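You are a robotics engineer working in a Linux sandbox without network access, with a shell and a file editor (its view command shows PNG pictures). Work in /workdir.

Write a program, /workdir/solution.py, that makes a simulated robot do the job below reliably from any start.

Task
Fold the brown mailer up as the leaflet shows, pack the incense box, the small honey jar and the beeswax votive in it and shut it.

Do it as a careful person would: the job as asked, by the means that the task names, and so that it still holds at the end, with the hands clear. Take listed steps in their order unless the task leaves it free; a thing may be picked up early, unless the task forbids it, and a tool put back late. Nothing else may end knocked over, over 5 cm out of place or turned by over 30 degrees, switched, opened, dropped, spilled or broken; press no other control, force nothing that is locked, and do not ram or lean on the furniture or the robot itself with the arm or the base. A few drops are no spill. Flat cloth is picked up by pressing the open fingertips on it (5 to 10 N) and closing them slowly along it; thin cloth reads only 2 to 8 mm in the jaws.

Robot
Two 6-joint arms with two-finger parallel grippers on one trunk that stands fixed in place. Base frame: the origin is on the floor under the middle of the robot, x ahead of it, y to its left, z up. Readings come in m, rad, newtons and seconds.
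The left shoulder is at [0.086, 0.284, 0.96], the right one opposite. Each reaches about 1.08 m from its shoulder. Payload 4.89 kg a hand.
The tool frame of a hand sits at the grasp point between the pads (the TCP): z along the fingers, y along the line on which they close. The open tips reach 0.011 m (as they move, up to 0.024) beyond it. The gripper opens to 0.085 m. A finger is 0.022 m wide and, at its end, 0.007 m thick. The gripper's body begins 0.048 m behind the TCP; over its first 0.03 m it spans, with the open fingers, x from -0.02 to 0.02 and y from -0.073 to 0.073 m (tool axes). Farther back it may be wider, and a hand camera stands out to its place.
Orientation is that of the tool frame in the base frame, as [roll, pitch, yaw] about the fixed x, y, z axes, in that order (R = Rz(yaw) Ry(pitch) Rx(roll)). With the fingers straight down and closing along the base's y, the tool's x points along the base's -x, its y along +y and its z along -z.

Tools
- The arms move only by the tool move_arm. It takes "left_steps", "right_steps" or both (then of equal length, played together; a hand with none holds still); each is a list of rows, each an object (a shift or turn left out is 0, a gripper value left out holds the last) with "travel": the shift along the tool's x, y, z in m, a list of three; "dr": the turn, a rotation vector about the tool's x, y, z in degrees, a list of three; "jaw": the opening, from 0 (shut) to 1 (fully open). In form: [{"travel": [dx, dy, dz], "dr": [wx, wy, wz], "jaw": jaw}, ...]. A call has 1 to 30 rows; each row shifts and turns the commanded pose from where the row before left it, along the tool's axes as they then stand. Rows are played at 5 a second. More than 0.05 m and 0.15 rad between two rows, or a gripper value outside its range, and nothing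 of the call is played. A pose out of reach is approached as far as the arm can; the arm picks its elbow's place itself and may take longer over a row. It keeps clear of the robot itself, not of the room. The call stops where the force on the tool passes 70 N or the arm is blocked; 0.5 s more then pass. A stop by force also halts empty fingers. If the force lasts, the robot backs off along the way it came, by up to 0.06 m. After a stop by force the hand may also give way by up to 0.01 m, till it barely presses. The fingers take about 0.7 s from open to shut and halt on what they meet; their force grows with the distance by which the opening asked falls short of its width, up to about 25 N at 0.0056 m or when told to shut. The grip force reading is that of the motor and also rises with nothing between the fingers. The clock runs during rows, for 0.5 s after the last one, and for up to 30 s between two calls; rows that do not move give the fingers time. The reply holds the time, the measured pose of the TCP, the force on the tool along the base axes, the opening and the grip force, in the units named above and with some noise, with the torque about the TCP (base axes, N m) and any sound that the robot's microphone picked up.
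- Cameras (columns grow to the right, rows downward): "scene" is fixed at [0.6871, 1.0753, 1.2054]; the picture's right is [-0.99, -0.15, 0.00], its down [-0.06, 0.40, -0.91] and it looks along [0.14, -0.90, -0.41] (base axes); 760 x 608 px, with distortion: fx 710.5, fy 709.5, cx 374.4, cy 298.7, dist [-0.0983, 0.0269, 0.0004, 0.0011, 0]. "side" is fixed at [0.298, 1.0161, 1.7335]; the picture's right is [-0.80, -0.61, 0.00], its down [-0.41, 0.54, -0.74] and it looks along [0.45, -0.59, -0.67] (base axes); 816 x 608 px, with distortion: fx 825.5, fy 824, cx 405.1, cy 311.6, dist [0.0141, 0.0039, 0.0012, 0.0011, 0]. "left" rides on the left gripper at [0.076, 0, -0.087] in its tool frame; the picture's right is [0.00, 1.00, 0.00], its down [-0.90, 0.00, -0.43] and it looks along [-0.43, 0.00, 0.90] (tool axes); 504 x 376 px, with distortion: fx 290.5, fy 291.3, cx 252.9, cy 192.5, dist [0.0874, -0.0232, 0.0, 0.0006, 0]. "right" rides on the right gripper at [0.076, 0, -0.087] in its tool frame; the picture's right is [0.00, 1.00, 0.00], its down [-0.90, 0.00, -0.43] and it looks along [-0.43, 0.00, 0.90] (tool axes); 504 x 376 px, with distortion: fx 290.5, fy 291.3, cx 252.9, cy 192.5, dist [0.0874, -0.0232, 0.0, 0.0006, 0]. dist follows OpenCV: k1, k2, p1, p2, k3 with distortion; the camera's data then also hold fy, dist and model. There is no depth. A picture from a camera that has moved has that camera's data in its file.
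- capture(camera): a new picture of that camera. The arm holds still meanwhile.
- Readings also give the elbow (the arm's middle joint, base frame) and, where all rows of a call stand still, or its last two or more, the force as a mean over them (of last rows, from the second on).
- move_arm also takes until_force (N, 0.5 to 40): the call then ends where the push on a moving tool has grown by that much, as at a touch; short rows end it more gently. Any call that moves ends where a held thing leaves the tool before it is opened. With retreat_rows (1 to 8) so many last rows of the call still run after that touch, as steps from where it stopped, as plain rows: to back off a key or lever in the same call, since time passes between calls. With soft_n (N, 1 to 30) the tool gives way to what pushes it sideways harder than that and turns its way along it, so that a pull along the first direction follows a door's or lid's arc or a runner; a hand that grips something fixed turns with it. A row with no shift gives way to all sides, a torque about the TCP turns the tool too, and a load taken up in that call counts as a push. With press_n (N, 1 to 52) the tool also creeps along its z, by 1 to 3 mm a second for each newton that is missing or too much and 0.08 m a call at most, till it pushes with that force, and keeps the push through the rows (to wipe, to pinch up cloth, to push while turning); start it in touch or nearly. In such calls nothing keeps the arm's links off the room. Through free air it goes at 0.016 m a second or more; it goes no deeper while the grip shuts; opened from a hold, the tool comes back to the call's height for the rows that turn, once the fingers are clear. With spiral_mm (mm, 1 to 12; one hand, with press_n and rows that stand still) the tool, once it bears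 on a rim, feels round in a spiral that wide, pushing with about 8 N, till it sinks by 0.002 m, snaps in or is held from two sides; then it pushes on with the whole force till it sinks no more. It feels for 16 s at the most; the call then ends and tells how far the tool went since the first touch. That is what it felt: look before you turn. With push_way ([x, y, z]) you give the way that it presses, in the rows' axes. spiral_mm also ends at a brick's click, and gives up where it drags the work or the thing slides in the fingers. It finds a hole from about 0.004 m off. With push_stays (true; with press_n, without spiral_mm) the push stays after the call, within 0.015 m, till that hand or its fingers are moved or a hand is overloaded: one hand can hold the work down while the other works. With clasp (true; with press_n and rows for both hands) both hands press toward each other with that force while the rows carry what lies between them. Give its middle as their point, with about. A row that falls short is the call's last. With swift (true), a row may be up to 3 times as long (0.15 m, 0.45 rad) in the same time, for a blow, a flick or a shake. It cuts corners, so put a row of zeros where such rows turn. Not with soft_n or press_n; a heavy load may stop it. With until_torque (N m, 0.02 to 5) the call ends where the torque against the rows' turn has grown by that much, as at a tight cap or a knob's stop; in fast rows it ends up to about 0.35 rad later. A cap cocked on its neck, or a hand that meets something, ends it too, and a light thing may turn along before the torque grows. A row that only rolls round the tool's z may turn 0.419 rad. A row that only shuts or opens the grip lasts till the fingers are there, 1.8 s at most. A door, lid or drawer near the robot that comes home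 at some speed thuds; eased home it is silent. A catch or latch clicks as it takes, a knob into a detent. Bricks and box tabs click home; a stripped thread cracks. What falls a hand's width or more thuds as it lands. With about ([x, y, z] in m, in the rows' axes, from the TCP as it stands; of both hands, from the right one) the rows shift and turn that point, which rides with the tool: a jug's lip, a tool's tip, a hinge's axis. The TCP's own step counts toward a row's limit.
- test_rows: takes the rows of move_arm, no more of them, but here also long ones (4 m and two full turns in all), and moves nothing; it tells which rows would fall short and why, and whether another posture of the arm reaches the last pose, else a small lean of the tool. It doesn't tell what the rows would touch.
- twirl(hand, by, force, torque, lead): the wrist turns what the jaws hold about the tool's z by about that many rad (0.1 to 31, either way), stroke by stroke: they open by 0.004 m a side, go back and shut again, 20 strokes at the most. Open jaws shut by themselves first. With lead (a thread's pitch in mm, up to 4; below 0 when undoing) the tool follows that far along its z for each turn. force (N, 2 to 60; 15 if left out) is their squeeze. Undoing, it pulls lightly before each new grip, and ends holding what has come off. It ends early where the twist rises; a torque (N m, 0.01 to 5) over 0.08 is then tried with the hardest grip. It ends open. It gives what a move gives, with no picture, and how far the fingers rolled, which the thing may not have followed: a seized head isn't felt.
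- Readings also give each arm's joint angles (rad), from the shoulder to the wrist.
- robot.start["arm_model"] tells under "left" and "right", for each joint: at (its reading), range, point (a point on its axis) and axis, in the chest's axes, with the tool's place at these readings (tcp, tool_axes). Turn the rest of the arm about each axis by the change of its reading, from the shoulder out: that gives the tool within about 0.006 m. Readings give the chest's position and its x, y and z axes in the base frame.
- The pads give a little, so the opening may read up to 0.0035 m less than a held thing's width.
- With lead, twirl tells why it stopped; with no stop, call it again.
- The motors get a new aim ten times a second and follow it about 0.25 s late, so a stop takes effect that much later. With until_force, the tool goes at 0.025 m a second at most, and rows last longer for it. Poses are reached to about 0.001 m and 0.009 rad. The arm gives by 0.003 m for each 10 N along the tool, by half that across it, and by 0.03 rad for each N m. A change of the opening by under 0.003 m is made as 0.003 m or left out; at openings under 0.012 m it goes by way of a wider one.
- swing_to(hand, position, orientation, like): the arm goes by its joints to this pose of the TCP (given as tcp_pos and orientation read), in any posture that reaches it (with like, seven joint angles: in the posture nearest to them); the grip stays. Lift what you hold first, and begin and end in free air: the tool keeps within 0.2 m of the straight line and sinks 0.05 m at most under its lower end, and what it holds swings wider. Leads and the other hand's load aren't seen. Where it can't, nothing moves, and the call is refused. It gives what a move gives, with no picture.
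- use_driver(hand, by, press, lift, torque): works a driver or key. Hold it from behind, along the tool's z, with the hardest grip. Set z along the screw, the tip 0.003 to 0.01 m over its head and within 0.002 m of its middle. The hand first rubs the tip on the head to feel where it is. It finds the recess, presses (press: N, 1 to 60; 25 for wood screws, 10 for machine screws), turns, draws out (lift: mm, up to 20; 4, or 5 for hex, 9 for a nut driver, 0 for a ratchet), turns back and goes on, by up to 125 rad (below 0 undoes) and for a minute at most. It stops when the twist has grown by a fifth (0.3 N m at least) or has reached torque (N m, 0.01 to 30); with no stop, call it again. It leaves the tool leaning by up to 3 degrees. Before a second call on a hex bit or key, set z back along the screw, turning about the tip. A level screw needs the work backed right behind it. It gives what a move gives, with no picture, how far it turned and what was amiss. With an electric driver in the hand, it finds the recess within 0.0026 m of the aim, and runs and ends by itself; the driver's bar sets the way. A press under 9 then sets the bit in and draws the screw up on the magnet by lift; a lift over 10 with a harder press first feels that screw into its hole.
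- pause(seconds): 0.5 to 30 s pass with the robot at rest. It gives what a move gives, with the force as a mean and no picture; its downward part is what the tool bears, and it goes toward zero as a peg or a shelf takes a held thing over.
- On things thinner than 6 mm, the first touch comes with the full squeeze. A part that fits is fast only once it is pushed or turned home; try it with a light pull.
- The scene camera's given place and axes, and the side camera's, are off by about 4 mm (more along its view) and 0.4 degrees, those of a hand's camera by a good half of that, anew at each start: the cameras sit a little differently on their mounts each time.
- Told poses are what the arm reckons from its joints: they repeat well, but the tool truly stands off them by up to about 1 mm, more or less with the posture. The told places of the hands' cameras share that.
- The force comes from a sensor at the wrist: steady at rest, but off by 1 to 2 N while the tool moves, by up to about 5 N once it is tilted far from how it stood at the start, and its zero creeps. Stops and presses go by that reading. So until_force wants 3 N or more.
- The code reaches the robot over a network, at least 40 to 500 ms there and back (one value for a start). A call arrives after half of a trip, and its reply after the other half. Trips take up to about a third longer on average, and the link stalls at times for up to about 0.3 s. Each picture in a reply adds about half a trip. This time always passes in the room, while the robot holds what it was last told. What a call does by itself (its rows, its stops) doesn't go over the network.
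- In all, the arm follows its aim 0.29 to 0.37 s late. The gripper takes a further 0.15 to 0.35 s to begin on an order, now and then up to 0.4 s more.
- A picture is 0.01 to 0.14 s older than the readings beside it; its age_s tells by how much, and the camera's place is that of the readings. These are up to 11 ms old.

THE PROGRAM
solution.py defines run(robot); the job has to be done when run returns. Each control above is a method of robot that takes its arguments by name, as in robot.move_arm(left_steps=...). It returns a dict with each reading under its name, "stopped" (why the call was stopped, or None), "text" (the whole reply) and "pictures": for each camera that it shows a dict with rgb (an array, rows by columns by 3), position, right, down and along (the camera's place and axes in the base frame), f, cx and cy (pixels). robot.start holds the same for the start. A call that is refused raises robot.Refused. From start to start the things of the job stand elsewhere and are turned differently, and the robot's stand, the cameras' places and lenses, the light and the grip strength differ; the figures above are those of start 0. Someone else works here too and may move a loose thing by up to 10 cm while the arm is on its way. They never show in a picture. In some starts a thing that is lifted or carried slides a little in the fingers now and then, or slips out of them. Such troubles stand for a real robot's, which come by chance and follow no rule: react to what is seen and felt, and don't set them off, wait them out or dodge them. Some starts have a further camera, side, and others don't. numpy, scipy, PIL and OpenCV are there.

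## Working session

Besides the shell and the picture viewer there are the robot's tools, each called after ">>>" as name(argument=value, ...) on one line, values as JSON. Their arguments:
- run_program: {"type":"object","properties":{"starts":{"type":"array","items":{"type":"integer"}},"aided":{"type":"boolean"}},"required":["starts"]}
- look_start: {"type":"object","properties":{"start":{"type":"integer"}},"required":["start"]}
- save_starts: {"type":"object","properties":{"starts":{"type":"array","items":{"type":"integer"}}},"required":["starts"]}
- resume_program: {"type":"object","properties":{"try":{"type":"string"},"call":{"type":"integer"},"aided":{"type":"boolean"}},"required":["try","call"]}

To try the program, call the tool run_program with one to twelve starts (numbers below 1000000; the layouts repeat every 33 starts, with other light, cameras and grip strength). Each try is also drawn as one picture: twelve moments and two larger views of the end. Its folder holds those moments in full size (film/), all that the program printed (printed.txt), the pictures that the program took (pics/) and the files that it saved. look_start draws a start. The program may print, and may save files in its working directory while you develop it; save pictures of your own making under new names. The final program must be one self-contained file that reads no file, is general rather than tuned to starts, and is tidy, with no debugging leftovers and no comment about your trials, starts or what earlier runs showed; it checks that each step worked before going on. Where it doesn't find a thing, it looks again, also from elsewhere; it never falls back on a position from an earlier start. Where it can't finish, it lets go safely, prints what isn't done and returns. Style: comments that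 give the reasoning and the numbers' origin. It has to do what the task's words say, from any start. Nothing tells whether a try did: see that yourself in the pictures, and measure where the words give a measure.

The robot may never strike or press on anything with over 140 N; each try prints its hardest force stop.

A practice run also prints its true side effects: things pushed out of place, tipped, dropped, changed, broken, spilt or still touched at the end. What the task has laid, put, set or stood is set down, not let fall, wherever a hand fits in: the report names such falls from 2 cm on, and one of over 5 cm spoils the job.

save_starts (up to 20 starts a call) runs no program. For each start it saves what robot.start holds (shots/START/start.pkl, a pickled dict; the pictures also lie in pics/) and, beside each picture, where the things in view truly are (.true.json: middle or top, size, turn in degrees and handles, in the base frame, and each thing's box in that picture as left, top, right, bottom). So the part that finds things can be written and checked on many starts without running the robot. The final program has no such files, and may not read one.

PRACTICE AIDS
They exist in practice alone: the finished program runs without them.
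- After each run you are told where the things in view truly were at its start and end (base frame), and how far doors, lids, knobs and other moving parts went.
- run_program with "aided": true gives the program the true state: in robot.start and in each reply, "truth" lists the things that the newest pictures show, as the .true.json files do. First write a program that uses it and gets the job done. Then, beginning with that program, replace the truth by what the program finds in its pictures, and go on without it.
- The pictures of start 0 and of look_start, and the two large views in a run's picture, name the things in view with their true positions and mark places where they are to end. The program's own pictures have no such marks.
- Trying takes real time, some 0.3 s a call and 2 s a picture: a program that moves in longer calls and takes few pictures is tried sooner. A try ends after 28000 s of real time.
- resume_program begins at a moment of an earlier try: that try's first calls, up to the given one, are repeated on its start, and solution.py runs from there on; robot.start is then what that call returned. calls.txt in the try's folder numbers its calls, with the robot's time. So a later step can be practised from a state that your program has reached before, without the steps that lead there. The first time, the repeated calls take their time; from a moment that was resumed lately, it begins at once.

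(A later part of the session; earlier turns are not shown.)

View /workdir/tmp/a.png

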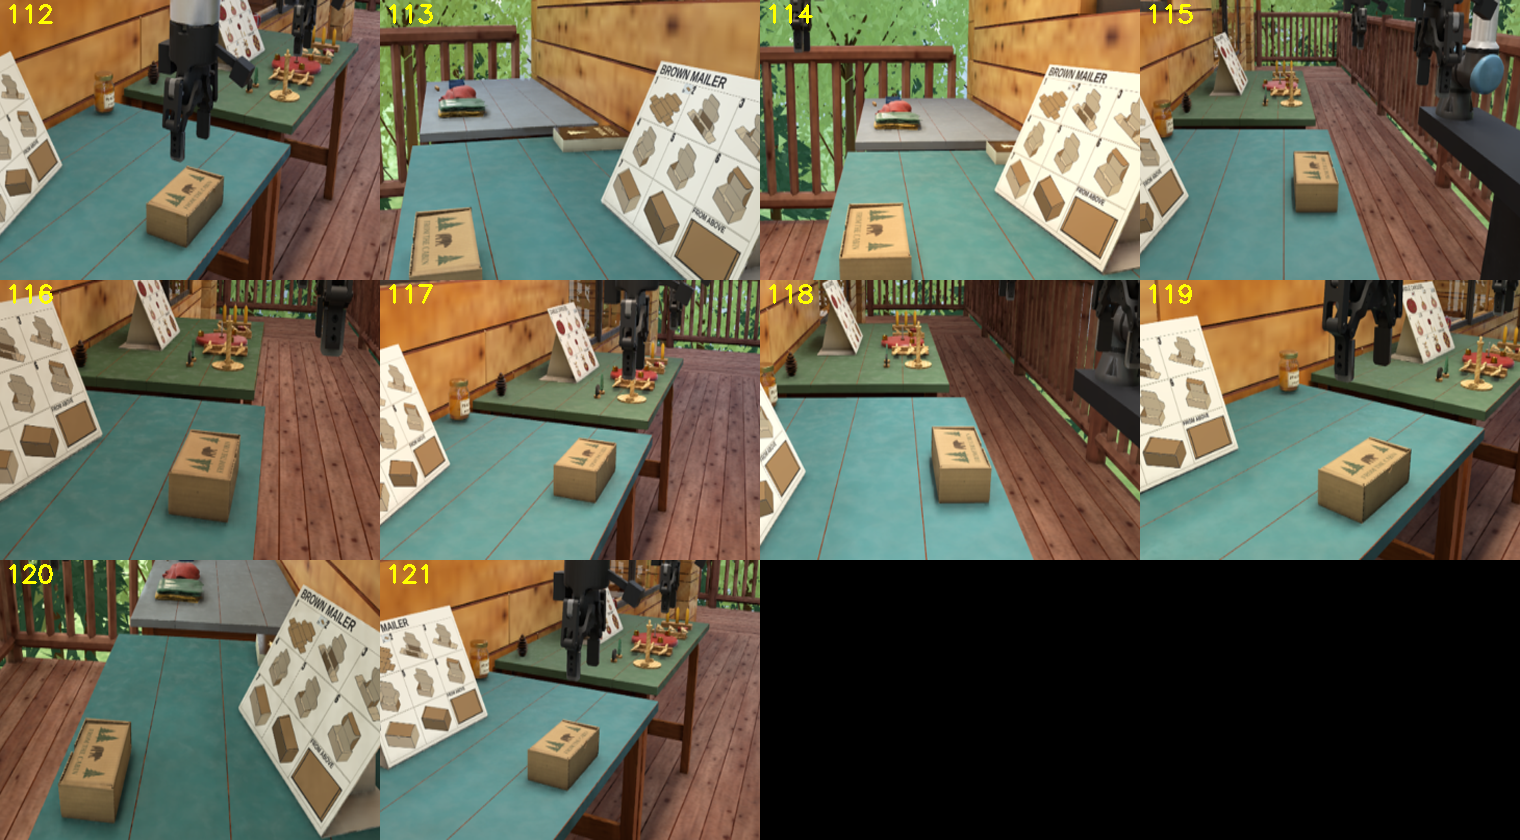

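```bash
cd /workdir && cmp solution.py dev/final_058.py && echo same && wc -l solution.py && python -m py_compile solution.py && echo compiles && grep -nE "open\(|truth|pickle|imwrite|\.save\(|start [0-9]+|trial" solution.py | head -20; ls runs | tail -15; cat dev/film.py; for s in 112 115 116 117 118 121; do echo "== $s"; ls runs/058_start$s; cat runs/058_start$s/printed.txt | head -20; done
```

```text
same
1760 solution.py
compiles
057_start107
057_start108
057_start109
057_start110
057_start111
058_start112
058_start113
058_start114
058_start115
058_start116
058_start117
058_start118
058_start119
058_start120
058_start121
import sys,glob,cv2,numpy as np
# film.py run kind idx... : montage of frames
d=sorted(glob.glob('/workdir/runs/'+sys.argv[1]+'*'))[-1]
kind=sys.argv[2]
fs=sorted(glob.glob(d+'/film/*.png')) if kind=='film' else sorted(glob.glob(d+f'/pics/*{kind}.png'))
idx=[int(a) for a in sys.argv[3:]] or range(len(fs))
ims=[]
for i in idx:
    im=cv2.imread(fs[i]);im=cv2.resize(im,(640,int(640*im.shape[0]/im.shape[1])),interpolation=cv2.INTER_AREA if im.shape[1]>640 else cv2.INTER_CUBIC)
    cv2.putText(im,fs[i].split('/')[-1],(5,20),0,0.6,(0,255,255),2);ims.append(im)
H=max(i.shape[0] for i in ims);ims=[np.pad(i,((0,H-i.shape[0]),(0,0),(0,0))) for i in ims]
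n=min(3,len(ims)) if len(ims)!=4 else 2
while len(ims)%n: ims.append(np.zeros_like(ims[0]))
cv2.imwrite('/workdir/tmp/a.png',np.vstack([np.hstack(ims[j:j+n]) for j in range(0,len(ims),n)]));print(len(fs))
== 112
calls.txt
film
film.png
pics
printed.txt
solution.py
The mailer is folded, packed and shut.
== 115
calls.txt
film
film.png
pics
printed.txt
solution.py
The mailer is folded, packed and shut.
== 116
calls.txt
film
film.png
pics
printed.txt
solution.py
The mailer is folded, packed and shut.
== 117
calls.txt
film
film.png
pics
printed.txt
solution.py
The mailer is folded, packed and shut.
== 118
calls.txt
film
film.png
pics
printed.txt
solution.py
The mailer is folded, packed and shut.
== 121
calls.txt
film
film.png
pics
printed.txt
solution.py
The mailer is folded, packed and shut.
```

```bash
cd /workdir && for s in 112 115 117; do echo "== $s"; sed -n 1,32p runs/058_start$s/calls.txt | cut -c1-200; ls runs/058_start$s/pics | grep png | head -30 | tr '\n' ' '; echo; done
```

```text
== 112
1 2.3 s move_arm
2 3.2 s move_arm
3 3.3 s capture
4 3.4 s capture
5 6.6 s move_arm
6 7.5 s move_arm
7 7.6 s capture
8 7.7 s capture
9 11.4 s move_arm
10 15.3 s move_arm
11 16.1 s move_arm
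12 16.2 s capture
13 17.6 s move_arm
14 20.5 s move_arm
15 22.6 s move_arm
16 24.9 s move_arm
17 25.8 s move_arm
18 28.6 s move_arm
19 30.6 s move_arm
20 31.8 s move_arm
21 35.1 s move_arm
22 38.8 s move_arm
23 39.6 s move_arm
24 39.7 s capture
25 41.1 s move_arm
26 44.0 s move_arm
27 46.3 s move_arm
28 47.8 s move_arm
29 48.7 s move_arm
30 51.5 s move_arm
31 53.4 s move_arm
32 54.7 s move_arm
000_left.png 000_right.png 000_scene.png 000_side.png 003_left.png 004_right.png 008_left.png 009_right.png 014_right.png 030_left.png 052_left.png 053_right.png 057_left.png 058_right.png 062_left.png 063_right.png 067_left.png 068_right.png 080_left.png 081_right.png 093_left.png 094_right.png 106_left.png 107_right.png 118_left.png 119_right.png 130_left.png 131_right.png 158_left.png 159_right.png 
== 115
1 3.6 s move_arm
2 4.6 s move_arm
3 4.8 s capture
4 5.1 s capture
5 8.5 s move_arm
6 9.5 s move_arm
7 9.6 s capture
8 9.9 s capture
9 13.6 s move_arm
10 17.6 s move_arm
11 18.6 s move_arm
12 18.7 s capture
13 20.3 s move_arm
14 23.4 s move_arm
15 26.4 s move_arm
16 29.3 s move_arm
17 30.3 s move_arm
18 33.2 s move_arm
19 35.2 s move_arm
20 36.6 s move_arm
21 39.8 s move_arm
22 43.4 s move_arm
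23 44.5 s move_arm
24 44.6 s capture
25 46.2 s move_arm
26 49.2 s move_arm
27 51.6 s move_arm
28 53.2 s move_arm
29 54.3 s move_arm
30 57.2 s move_arm
31 59.2 s move_arm
32 60.6 s move_arm
000_left.png 000_right.png 000_scene.png 000_side.png 003_left.png 004_right.png 008_left.png 009_right.png 015_right.png 030_left.png 053_left.png 054_right.png 058_left.png 059_right.png 063_left.png 064_right.png 068_left.png 069_right.png 080_left.png 081_right.png 111_left.png 112_right.png 122_left.png 123_right.png 145_left.png 146_right.png 165_left.png 166_right.png 185_left.png 186_right.png 
== 117
1 3.1 s move_arm
2 4.0 s move_arm
3 4.1 s capture
4 4.3 s capture
5 7.6 s move_arm
6 8.5 s move_arm
7 8.5 s capture
8 8.7 s capture
9 12.3 s move_arm
10 17.0 s move_arm
11 17.9 s move_arm
12 18.0 s capture
13 19.4 s move_arm
14 22.3 s move_arm
15 24.5 s move_arm
16 27.6 s move_arm
17 28.5 s move_arm
18 31.2 s move_arm
19 33.1 s move_arm
20 34.4 s move_arm
21 37.5 s move_arm
22 40.8 s move_arm
23 41.7 s move_arm
24 41.8 s capture
25 43.2 s move_arm
26 46.1 s move_arm
27 48.0 s move_arm
28 49.5 s move_arm
29 50.4 s move_arm
30 53.2 s move_arm
31 55.1 s move_arm
32 56.4 s move_arm
000_left.png 000_right.png 000_scene.png 000_side.png 003_left.png 004_right.png 008_left.png 009_right.png 014_right.png 030_left.png 054_left.png 055_right.png 058_left.png 060_right.png 064_left.png 065_right.png 069_left.png 070_right.png 082_left.png 083_right.png 096_left.png 097_right.png 109_left.png 110_right.png 122_left.png 123_right.png 151_left.png 152_right.png 162_left.png 163_right.png 
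```

```bash
cd /workdir && for s in 112 113 114 115 116 117 118 119 120 121; do echo "== $s  same: $(cmp -s solution.py runs/058_start$s/solution.py && echo yes)"; grep capture runs/058_start$s/calls.txt | awk '{printf "%s ",$1}'; echo; ls runs/058_start$s/pics | grep png | sed 's/.png//' | tr '\n' ' '; echo; done
python - <<'E'
import cv2,numpy as np,glob
rows=[]
for s in (112,115,117):
    fs=sorted(glob.glob(f'runs/058_start{s}/pics/*.png'))
    pick=[f for f in fs if 10<=int(f.split('/')[-1][:3])<=35]
    ims=[]
    for f in [f'runs/058_start{s}/pics/000_scene.png']+pick[:2]:
        im=cv2.resize(cv2.imread(f),(504,376));cv2.putText(im,f'{s} '+f.split('/')[-1],(5,20),0,0.6,(0,255,255),2);ims.append(im)
    rows.append(np.hstack(ims))
cv2.imwrite('tmp/chk1.png',np.vstack(rows))
E
```

```text
== 112  same: yes
3 4 7 8 12 24 42 43 46 47 50 51 54 55 65 66 76 77 87 88 97 98 107 108 131 132 140 141 159 160 175 176 192 193 214 215 238 239 247 248 252 263 264 271 272 276 287 288 292 303 304 316 317 329 330 347 348 363 364 367 368 
000_left 000_right 000_scene 000_side 003_left 004_right 008_left 009_right 014_right 030_left 052_left 053_right 057_left 058_right 062_left 063_right 067_left 068_right 080_left 081_right 093_left 094_right 106_left 107_right 118_left 119_right 130_left 131_right 158_left 159_right 169_left 170_right 190_left 191_right 209_left 210_right 228_left 229_right 252_left 253_right 278_left 279_right 288_left 289_right 293_right 305_left 306_right 314_left 315_right 319_left 331_left 332_right 336_left 348_left 349_right 362_left 363_right 376_left 377_right 395_left 396_right 412_left 413_right 416_left 417_right 
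== 113  same: yes
3 4 7 8 12 30 31 34 35 38 39 42 43 53 54 63 64 87 88 96 97 114 115 130 131 148 149 171 172 194 195 203 204 208 219 220 227 228 232 243 244 248 259 260 272 273 285 286 302 303 319 320 323 324 
000_left 000_right 000_scene 000_side 004_left 005_right 009_left 010_right 016_right 041_left 042_right 046_left 047_right 051_left 052_right 056_left 057_right 070_left 072_right 083_left 084_right 112_left 114_right 124_left 125_right 145_left 146_right 164_left 165_right 184_left 185_right 210_left 211_right 235_left 236_right 245_left 246_right 250_right 262_left 263_right 271_left 272_right 276_left 288_left 289_right 294_left 306_left 307_right 320_left 321_right 334_left 335_right 352_left 353_right 370_left 371_right 374_left 375_right 
== 114  same: yes
3 4 7 8 12 28 29 32 33 36 37 40 41 51 52 62 63 72 73 82 83 107 108 116 117 135 136 151 152 168 169 191 192 213 214 222 223 227 238 239 246 247 251 262 263 267 278 279 291 292 304 305 322 323 340 341 344 345 
000_left 000_right 000_scene 000_side 003_left 004_right 008_left 009_right 015_right 036_left 037_right 041_left 042_right 046_left 047_right 051_left 052_right 064_left 066_right 078_left 079_right 090_left 091_right 102_left 103_right 132_left 133_right 143_left 144_right 165_left 166_right 184_left 185_right 203_left 204_right 228_left 229_right 252_left 253_right 262_left 263_right 267_right 279_left 280_right 288_left 289_right 293_left 305_left 306_right 311_left 322_left 323_right 336_left 337_right 350_left 351_right 369_left 370_right 388_left 389_right 393_left 394_right 
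== 115  same: yes
3 4 7 8 12 24 41 42 45 46 49 50 53 54 63 64 88 89 97 98 116 117 133 134 150 151 173 174 197 198 206 207 211 222 223 230 231 235 246 247 251 262 263 275 276 288 289 306 307 323 324 327 328 
000_left 000_right 000_scene 000_side 003_left 004_right 008_left 009_right 015_right 030_left 053_left 054_right 058_left 059_right 063_left 064_right 068_left 069_right 080_left 081_right 111_left 112_right 122_left 123_right 145_left 146_right 165_left 166_right 185_left 186_right 210_left 211_right 236_left 237_right 246_left 247_right 251_right 263_left 264_right 272_left 273_right 277_left 289_left 290_right 295_left 306_left 307_right 321_left 322_right 335_left 336_right 354_left 355_right 372_left 373_right 376_left 377_right 
== 116  same: yes
3 4 7 8 12 30 31 34 35 38 39 42 43 54 55 64 65 74 75 84 85 95 96 119 120 128 129 147 148 163 164 181 182 202 203 224 225 233 234 238 249 250 257 258 261 262 265 266 270 282 293 294 298 309 310 322 323 335 336 352 353 369 370 373 374 
000_left 000_right 000_scene 000_side 003_left 004_right 008_left 009_right 015_right 039_left 040_right 044_left 045_right 049_left 050_right 054_left 055_right 069_left 070_right 081_left 082_right 093_left 094_right 105_left 106_right 118_left 119_right 146_left 147_right 157_left 158_right 179_left 180_right 197_left 198_right 218_left 219_right 241_left 242_right 265_left 266_right 274_left 275_right 280_right 292_left 293_right 300_left 301_right 304_left 305_right 309_left 310_right 314_left 327_left 339_left 340_right 344_left 356_left 357_right 370_left 371_right 383_left 384_right 401_left 402_right 419_left 420_right 423_left 425_right 
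== 117  same: yes
3 4 7 8 12 24 43 44 47 48 51 52 55 56 66 67 78 79 89 90 100 101 125 126 134 135 153 154 170 171 188 189 210 211 235 236 244 245 249 260 261 268 269 273 284 285 289 300 301 313 314 326 327 344 345 362 363 366 367 
000_left 000_right 000_scene 000_side 003_left 004_right 008_left 009_right 014_right 030_left 054_left 055_right 058_left 060_right 064_left 065_right 069_left 070_right 082_left 083_right 096_left 097_right 109_left 110_right 122_left 123_right 151_left 152_right 162_left 163_right 183_left 184_right 203_left 204_right 223_left 224_right 247_left 248_right 274_left 275_right 284_left 285_right 289_right 301_left 302_right 310_left 311_right 315_left 327_left 328_right 332_left 344_left 345_right 358_left 359_right 372_left 373_right 391_left 392_right 410_left 411_right 414_left 415_right 
== 118  same: yes
3 4 7 8 12 30 31 34 35 38 39 42 43 53 54 64 65 74 75 85 86 109 110 118 119 137 138 154 155 171 172 195 196 219 220 228 229 233 244 245 252 253 257 268 269 272 273 276 277 281 292 293 305 306 318 319 336 337 353 354 357 358 
000_left 000_right 000_scene 000_side 003_left 004_right 008_left 009_right 014_right 037_left 038_right 042_left 043_right 047_left 048_right 052_left 053_right 065_left 066_right 079_left 080_right 091_left 092_right 104_left 105_right 133_left 134_right 144_left 145_right 166_left 167_right 186_left 187_right 206_left 207_right 232_left 233_right 258_left 259_right 267_left 268_right 273_right 285_left 286_right 293_left 294_right 299_left 311_left 312_right 315_left 316_right 319_left 320_right 324_left 336_left 337_right 350_left 351_right 364_left 365_right 383_left 384_right 401_left 402_right 405_left 406_right 
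== 119  same: yes
3 4 7 8 12 30 31 34 35 38 39 42 43 53 54 63 64 75 76 85 86 95 96 119 120 128 129 147 148 163 164 180 181 205 206 230 231 239 240 244 255 256 263 264 268 279 280 284 295 296 308 309 321 322 339 340 357 358 361 362 
000_left 000_right 000_scene 000_side 003_left 004_right 008_left 009_right 015_right 038_left 039_right 043_left 044_right 048_left 049_right 053_left 054_right 066_left 067_right 078_left 079_right 093_left 094_right 105_left 106_right 117_left 118_right 145_left 146_right 156_left 157_right 178_left 179_right 197_left 198_right 216_left 217_right 243_left 244_right 270_left 271_right 280_left 281_right 285_right 297_left 298_right 306_left 307_right 311_left 323_left 324_right 328_left 340_left 341_right 354_left 355_right 368_left 369_right 387_left 388_right 406_left 407_right 410_left 411_right 
== 120  same: yes
3 4 7 8 12 30 31 34 35 38 39 42 43 53 54 64 65 76 77 86 87 110 111 119 120 137 138 153 154 170 171 190 191 212 213 221 222 226 237 238 245 246 250 261 262 266 277 278 290 291 303 304 321 322 338 339 342 343 
000_left 000_right 000_scene 000_side 003_left 004_right 008_left 010_right 016_right 040_left 042_right 046_left 047_right 051_left 052_right 056_left 057_right 071_left 072_right 084_left 085_right 099_left 100_right 111_left 112_right 139_left 140_right 150_left 151_right 171_left 172_right 190_left 191_right 209_left 210_right 231_left 232_right 255_left 256_right 265_left 266_right 271_right 283_left 284_right 291_left 292_right 297_left 308_left 309_right 314_left 326_left 327_right 340_left 341_right 354_left 355_right 373_left 374_right 391_left 392_right 395_left 396_right 
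== 121  same: yes
3 4 7 8 17 18 21 22 25 26 29 30 39 40 49 50 60 61 71 72 96 97 105 106 124 125 141 142 158 159 181 182 205 206 214 215 219 230 231 238 239 243 254 255 259 267 268 272 283 284 296 297 309 310 327 328 345 346 349 350 
000_left 000_right 000_scene 000_side 003_left 004_right 008_left 009_right 022_left 023_right 027_left 028_right 032_left 033_right 037_left 038_right 050_left 051_right 063_left 064_right 076_left 078_right 090_left 091_right 121_left 122_right 132_left 133_right 154_left 155_right 175_left 176_right 194_left 195_right 220_left 221_right 246_left 247_right 256_left 257_right 261_right 273_left 274_right 282_left 283_right 287_left 299_left 300_right 304_left 313_left 314_right 318_left 330_left 331_right 344_left 345_right 358_left 359_right 377_left 378_right 396_left 397_right 400_left 401_right 
```

View /workdir/tmp/chk1.png

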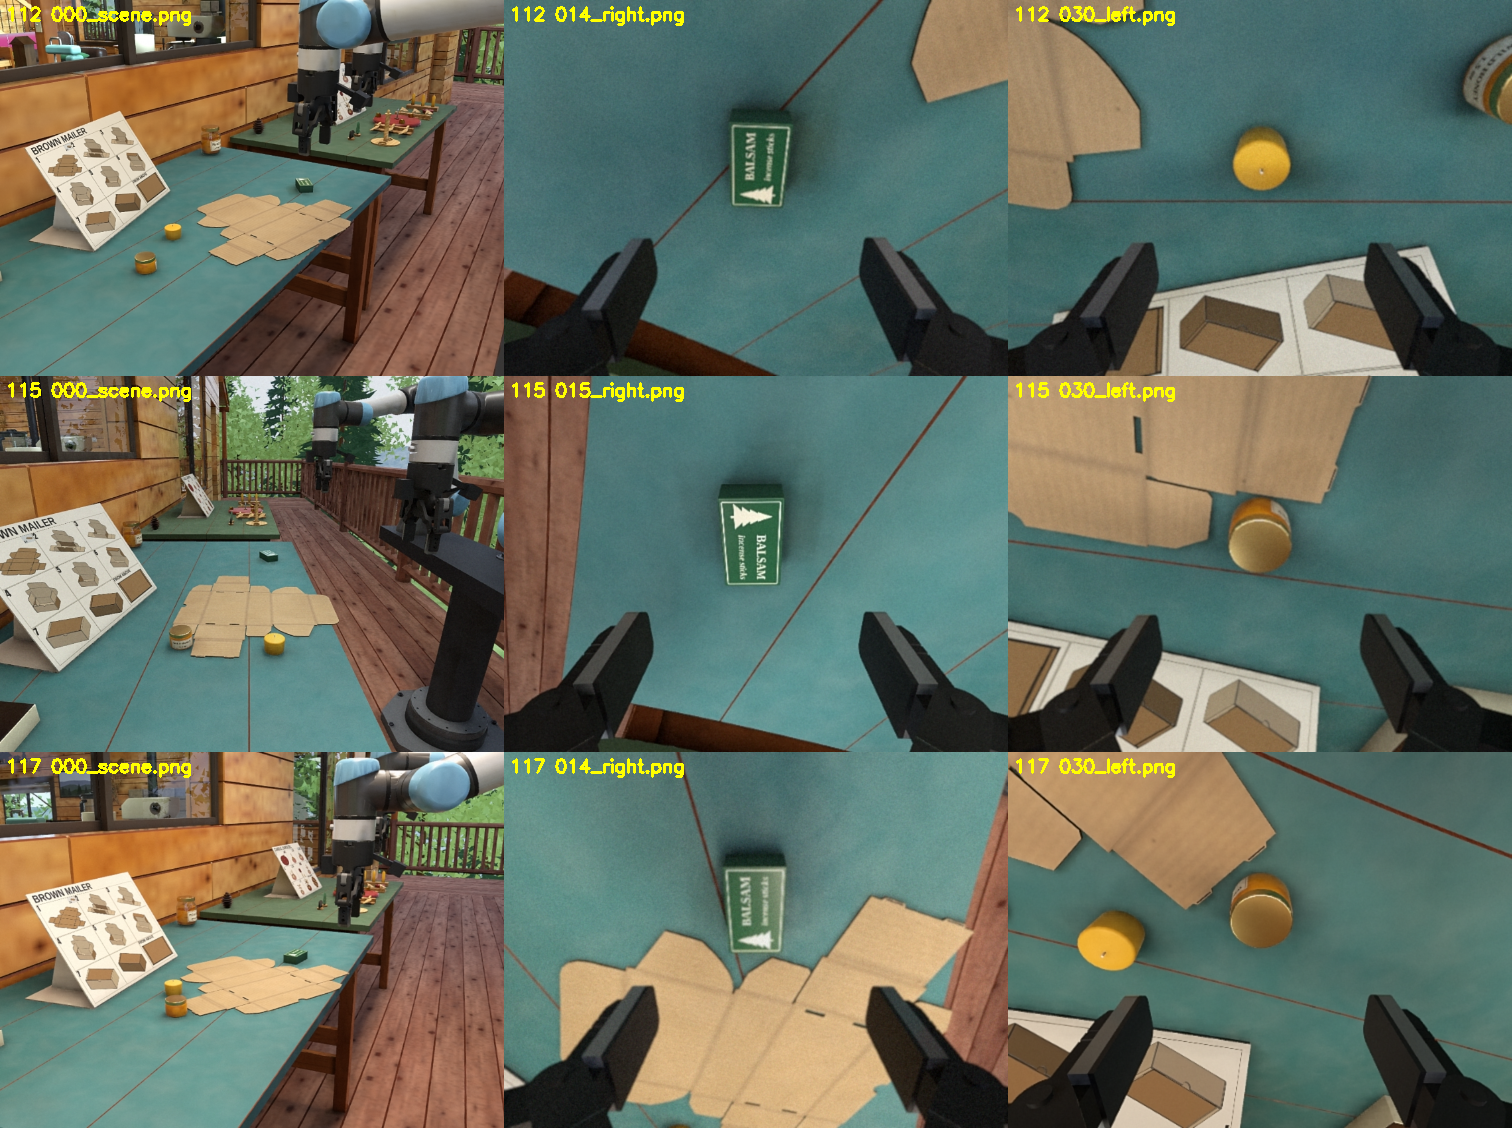

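```bash
cd /workdir && python - <<'E'
import cv2,numpy as np,glob
def sheet(s,names,out,n=4):
    ims=[]
    for nm in names:
        im=cv2.resize(cv2.imread(f'runs/058_start{s}/pics/{nm}.png'),(504,376));cv2.putText(im,f'{s} '+nm,(5,20),0,0.6,(0,255,255),2);ims.append(im)
    while len(ims)%n: ims.append(np.zeros_like(ims[0]))
    cv2.imwrite(out,np.vstack([np.hstack(ims[j:j+n]) for j in range(0,len(ims),n)]))
sheet(116,'280_right 292_left 300_left 304_left 309_left 314_left 327_left 339_left 340_right 344_left 356_left 357_right'.split(),'tmp/c116.png')
sheet(118,'285_left 293_left 299_left 311_left 312_right 315_left 316_right 319_left 320_right 324_left 336_left 337_right'.split(),'tmp/c118.png')
sheet(121,'282_left 287_left 299_left 304_left 313_left 314_right 318_left 330_left 331_right'.split(),'tmp/c121.png',3)
E
for s in 116:266,296 118:255,283 121:255,285; do a=${s%%:*}; echo == $a; sed -n ${s##*:}p runs/058_start$a/calls.txt | tr '\n' ';'; echo; done; grep -n "def " solution.py | sed -n 1,200p | grep -iE "pick|pack|grasp|take|goods|park"
```

```text
== 116
266 580.6 s capture;267 584.3 s move_arm;268 588.8 s move_arm;269 589.8 s move_arm;270 590.0 s capture;271 591.7 s move_arm;272 594.8 s move_arm;273 597.2 s move_arm;274 599.5 s move_arm;275 602.0 s move_arm;276 605.1 s move_arm;277 607.2 s move_arm;278 608.6 s move_arm;279 610.5 s move_arm;280 614.0 s move_arm;281 615.0 s move_arm;282 615.3 s capture;283 616.9 s move_arm;284 620.0 s move_arm;285 622.4 s move_arm;286 628.7 s move_arm;287 632.4 s move_arm;288 635.4 s move_arm;289 637.5 s move_arm;290 639.0 s move_arm;291 643.0 s move_arm;292 644.1 s move_arm;293 644.3 s capture;294 644.7 s capture;295 648.8 s move_arm;296 652.3 s move_arm;
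== 118
255 524.6 s move_arm;256 525.5 s move_arm;257 525.6 s capture;258 527.0 s move_arm;259 529.9 s move_arm;260 532.0 s move_arm;261 537.5 s move_arm;262 541.0 s move_arm;263 543.8 s move_arm;264 545.8 s move_arm;265 547.1 s move_arm;266 551.0 s move_arm;267 551.9 s move_arm;268 552.0 s capture;269 552.2 s capture;270 555.2 s move_arm;271 556.1 s move_arm;272 556.2 s capture;273 556.5 s capture;274 559.7 s move_arm;275 560.6 s move_arm;276 560.8 s capture;277 561.2 s capture;278 565.3 s move_arm;279 568.2 s move_arm;280 569.2 s move_arm;281 569.3 s capture;282 570.7 s move_arm;283 573.6 s move_arm;
== 121
255 573.8 s capture;256 578.7 s move_arm;257 582.2 s move_arm;258 583.3 s move_arm;259 583.6 s capture;260 585.2 s move_arm;261 588.3 s move_arm;262 590.6 s move_arm;263 592.9 s move_arm;264 594.8 s move_arm;265 598.9 s move_arm;266 600.0 s move_arm;267 600.2 s capture;268 600.5 s capture;269 604.5 s move_arm;270 608.4 s move_arm;271 609.5 s move_arm;272 609.7 s capture;273 611.3 s move_arm;274 614.5 s move_arm;275 616.9 s move_arm;276 622.7 s move_arm;277 626.4 s move_arm;278 629.2 s move_arm;279 631.4 s move_arm;280 632.8 s move_arm;281 637.0 s move_arm;282 638.1 s move_arm;283 638.3 s capture;284 638.6 s capture;285 642.5 s move_arm;
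358:def _pick(image, uv, outside=0):
757:def find_goods(views, mailer, known, xs, ys):
906:def grasp_pose(name, foot, toward, lean, width):
1073:    def goods_in_view(self, known):
1173:    def plan_grasp(self, name, hand, packing=False):
1200:    def grasp(self, name, plan):
1287:    def parking_spots(self, name, keep_off):
1299:    def park(self, name, keep_off):
1363:    def packed(self, name):
1382:    def pack(self, name):
1407:    def pack_all(self):
```

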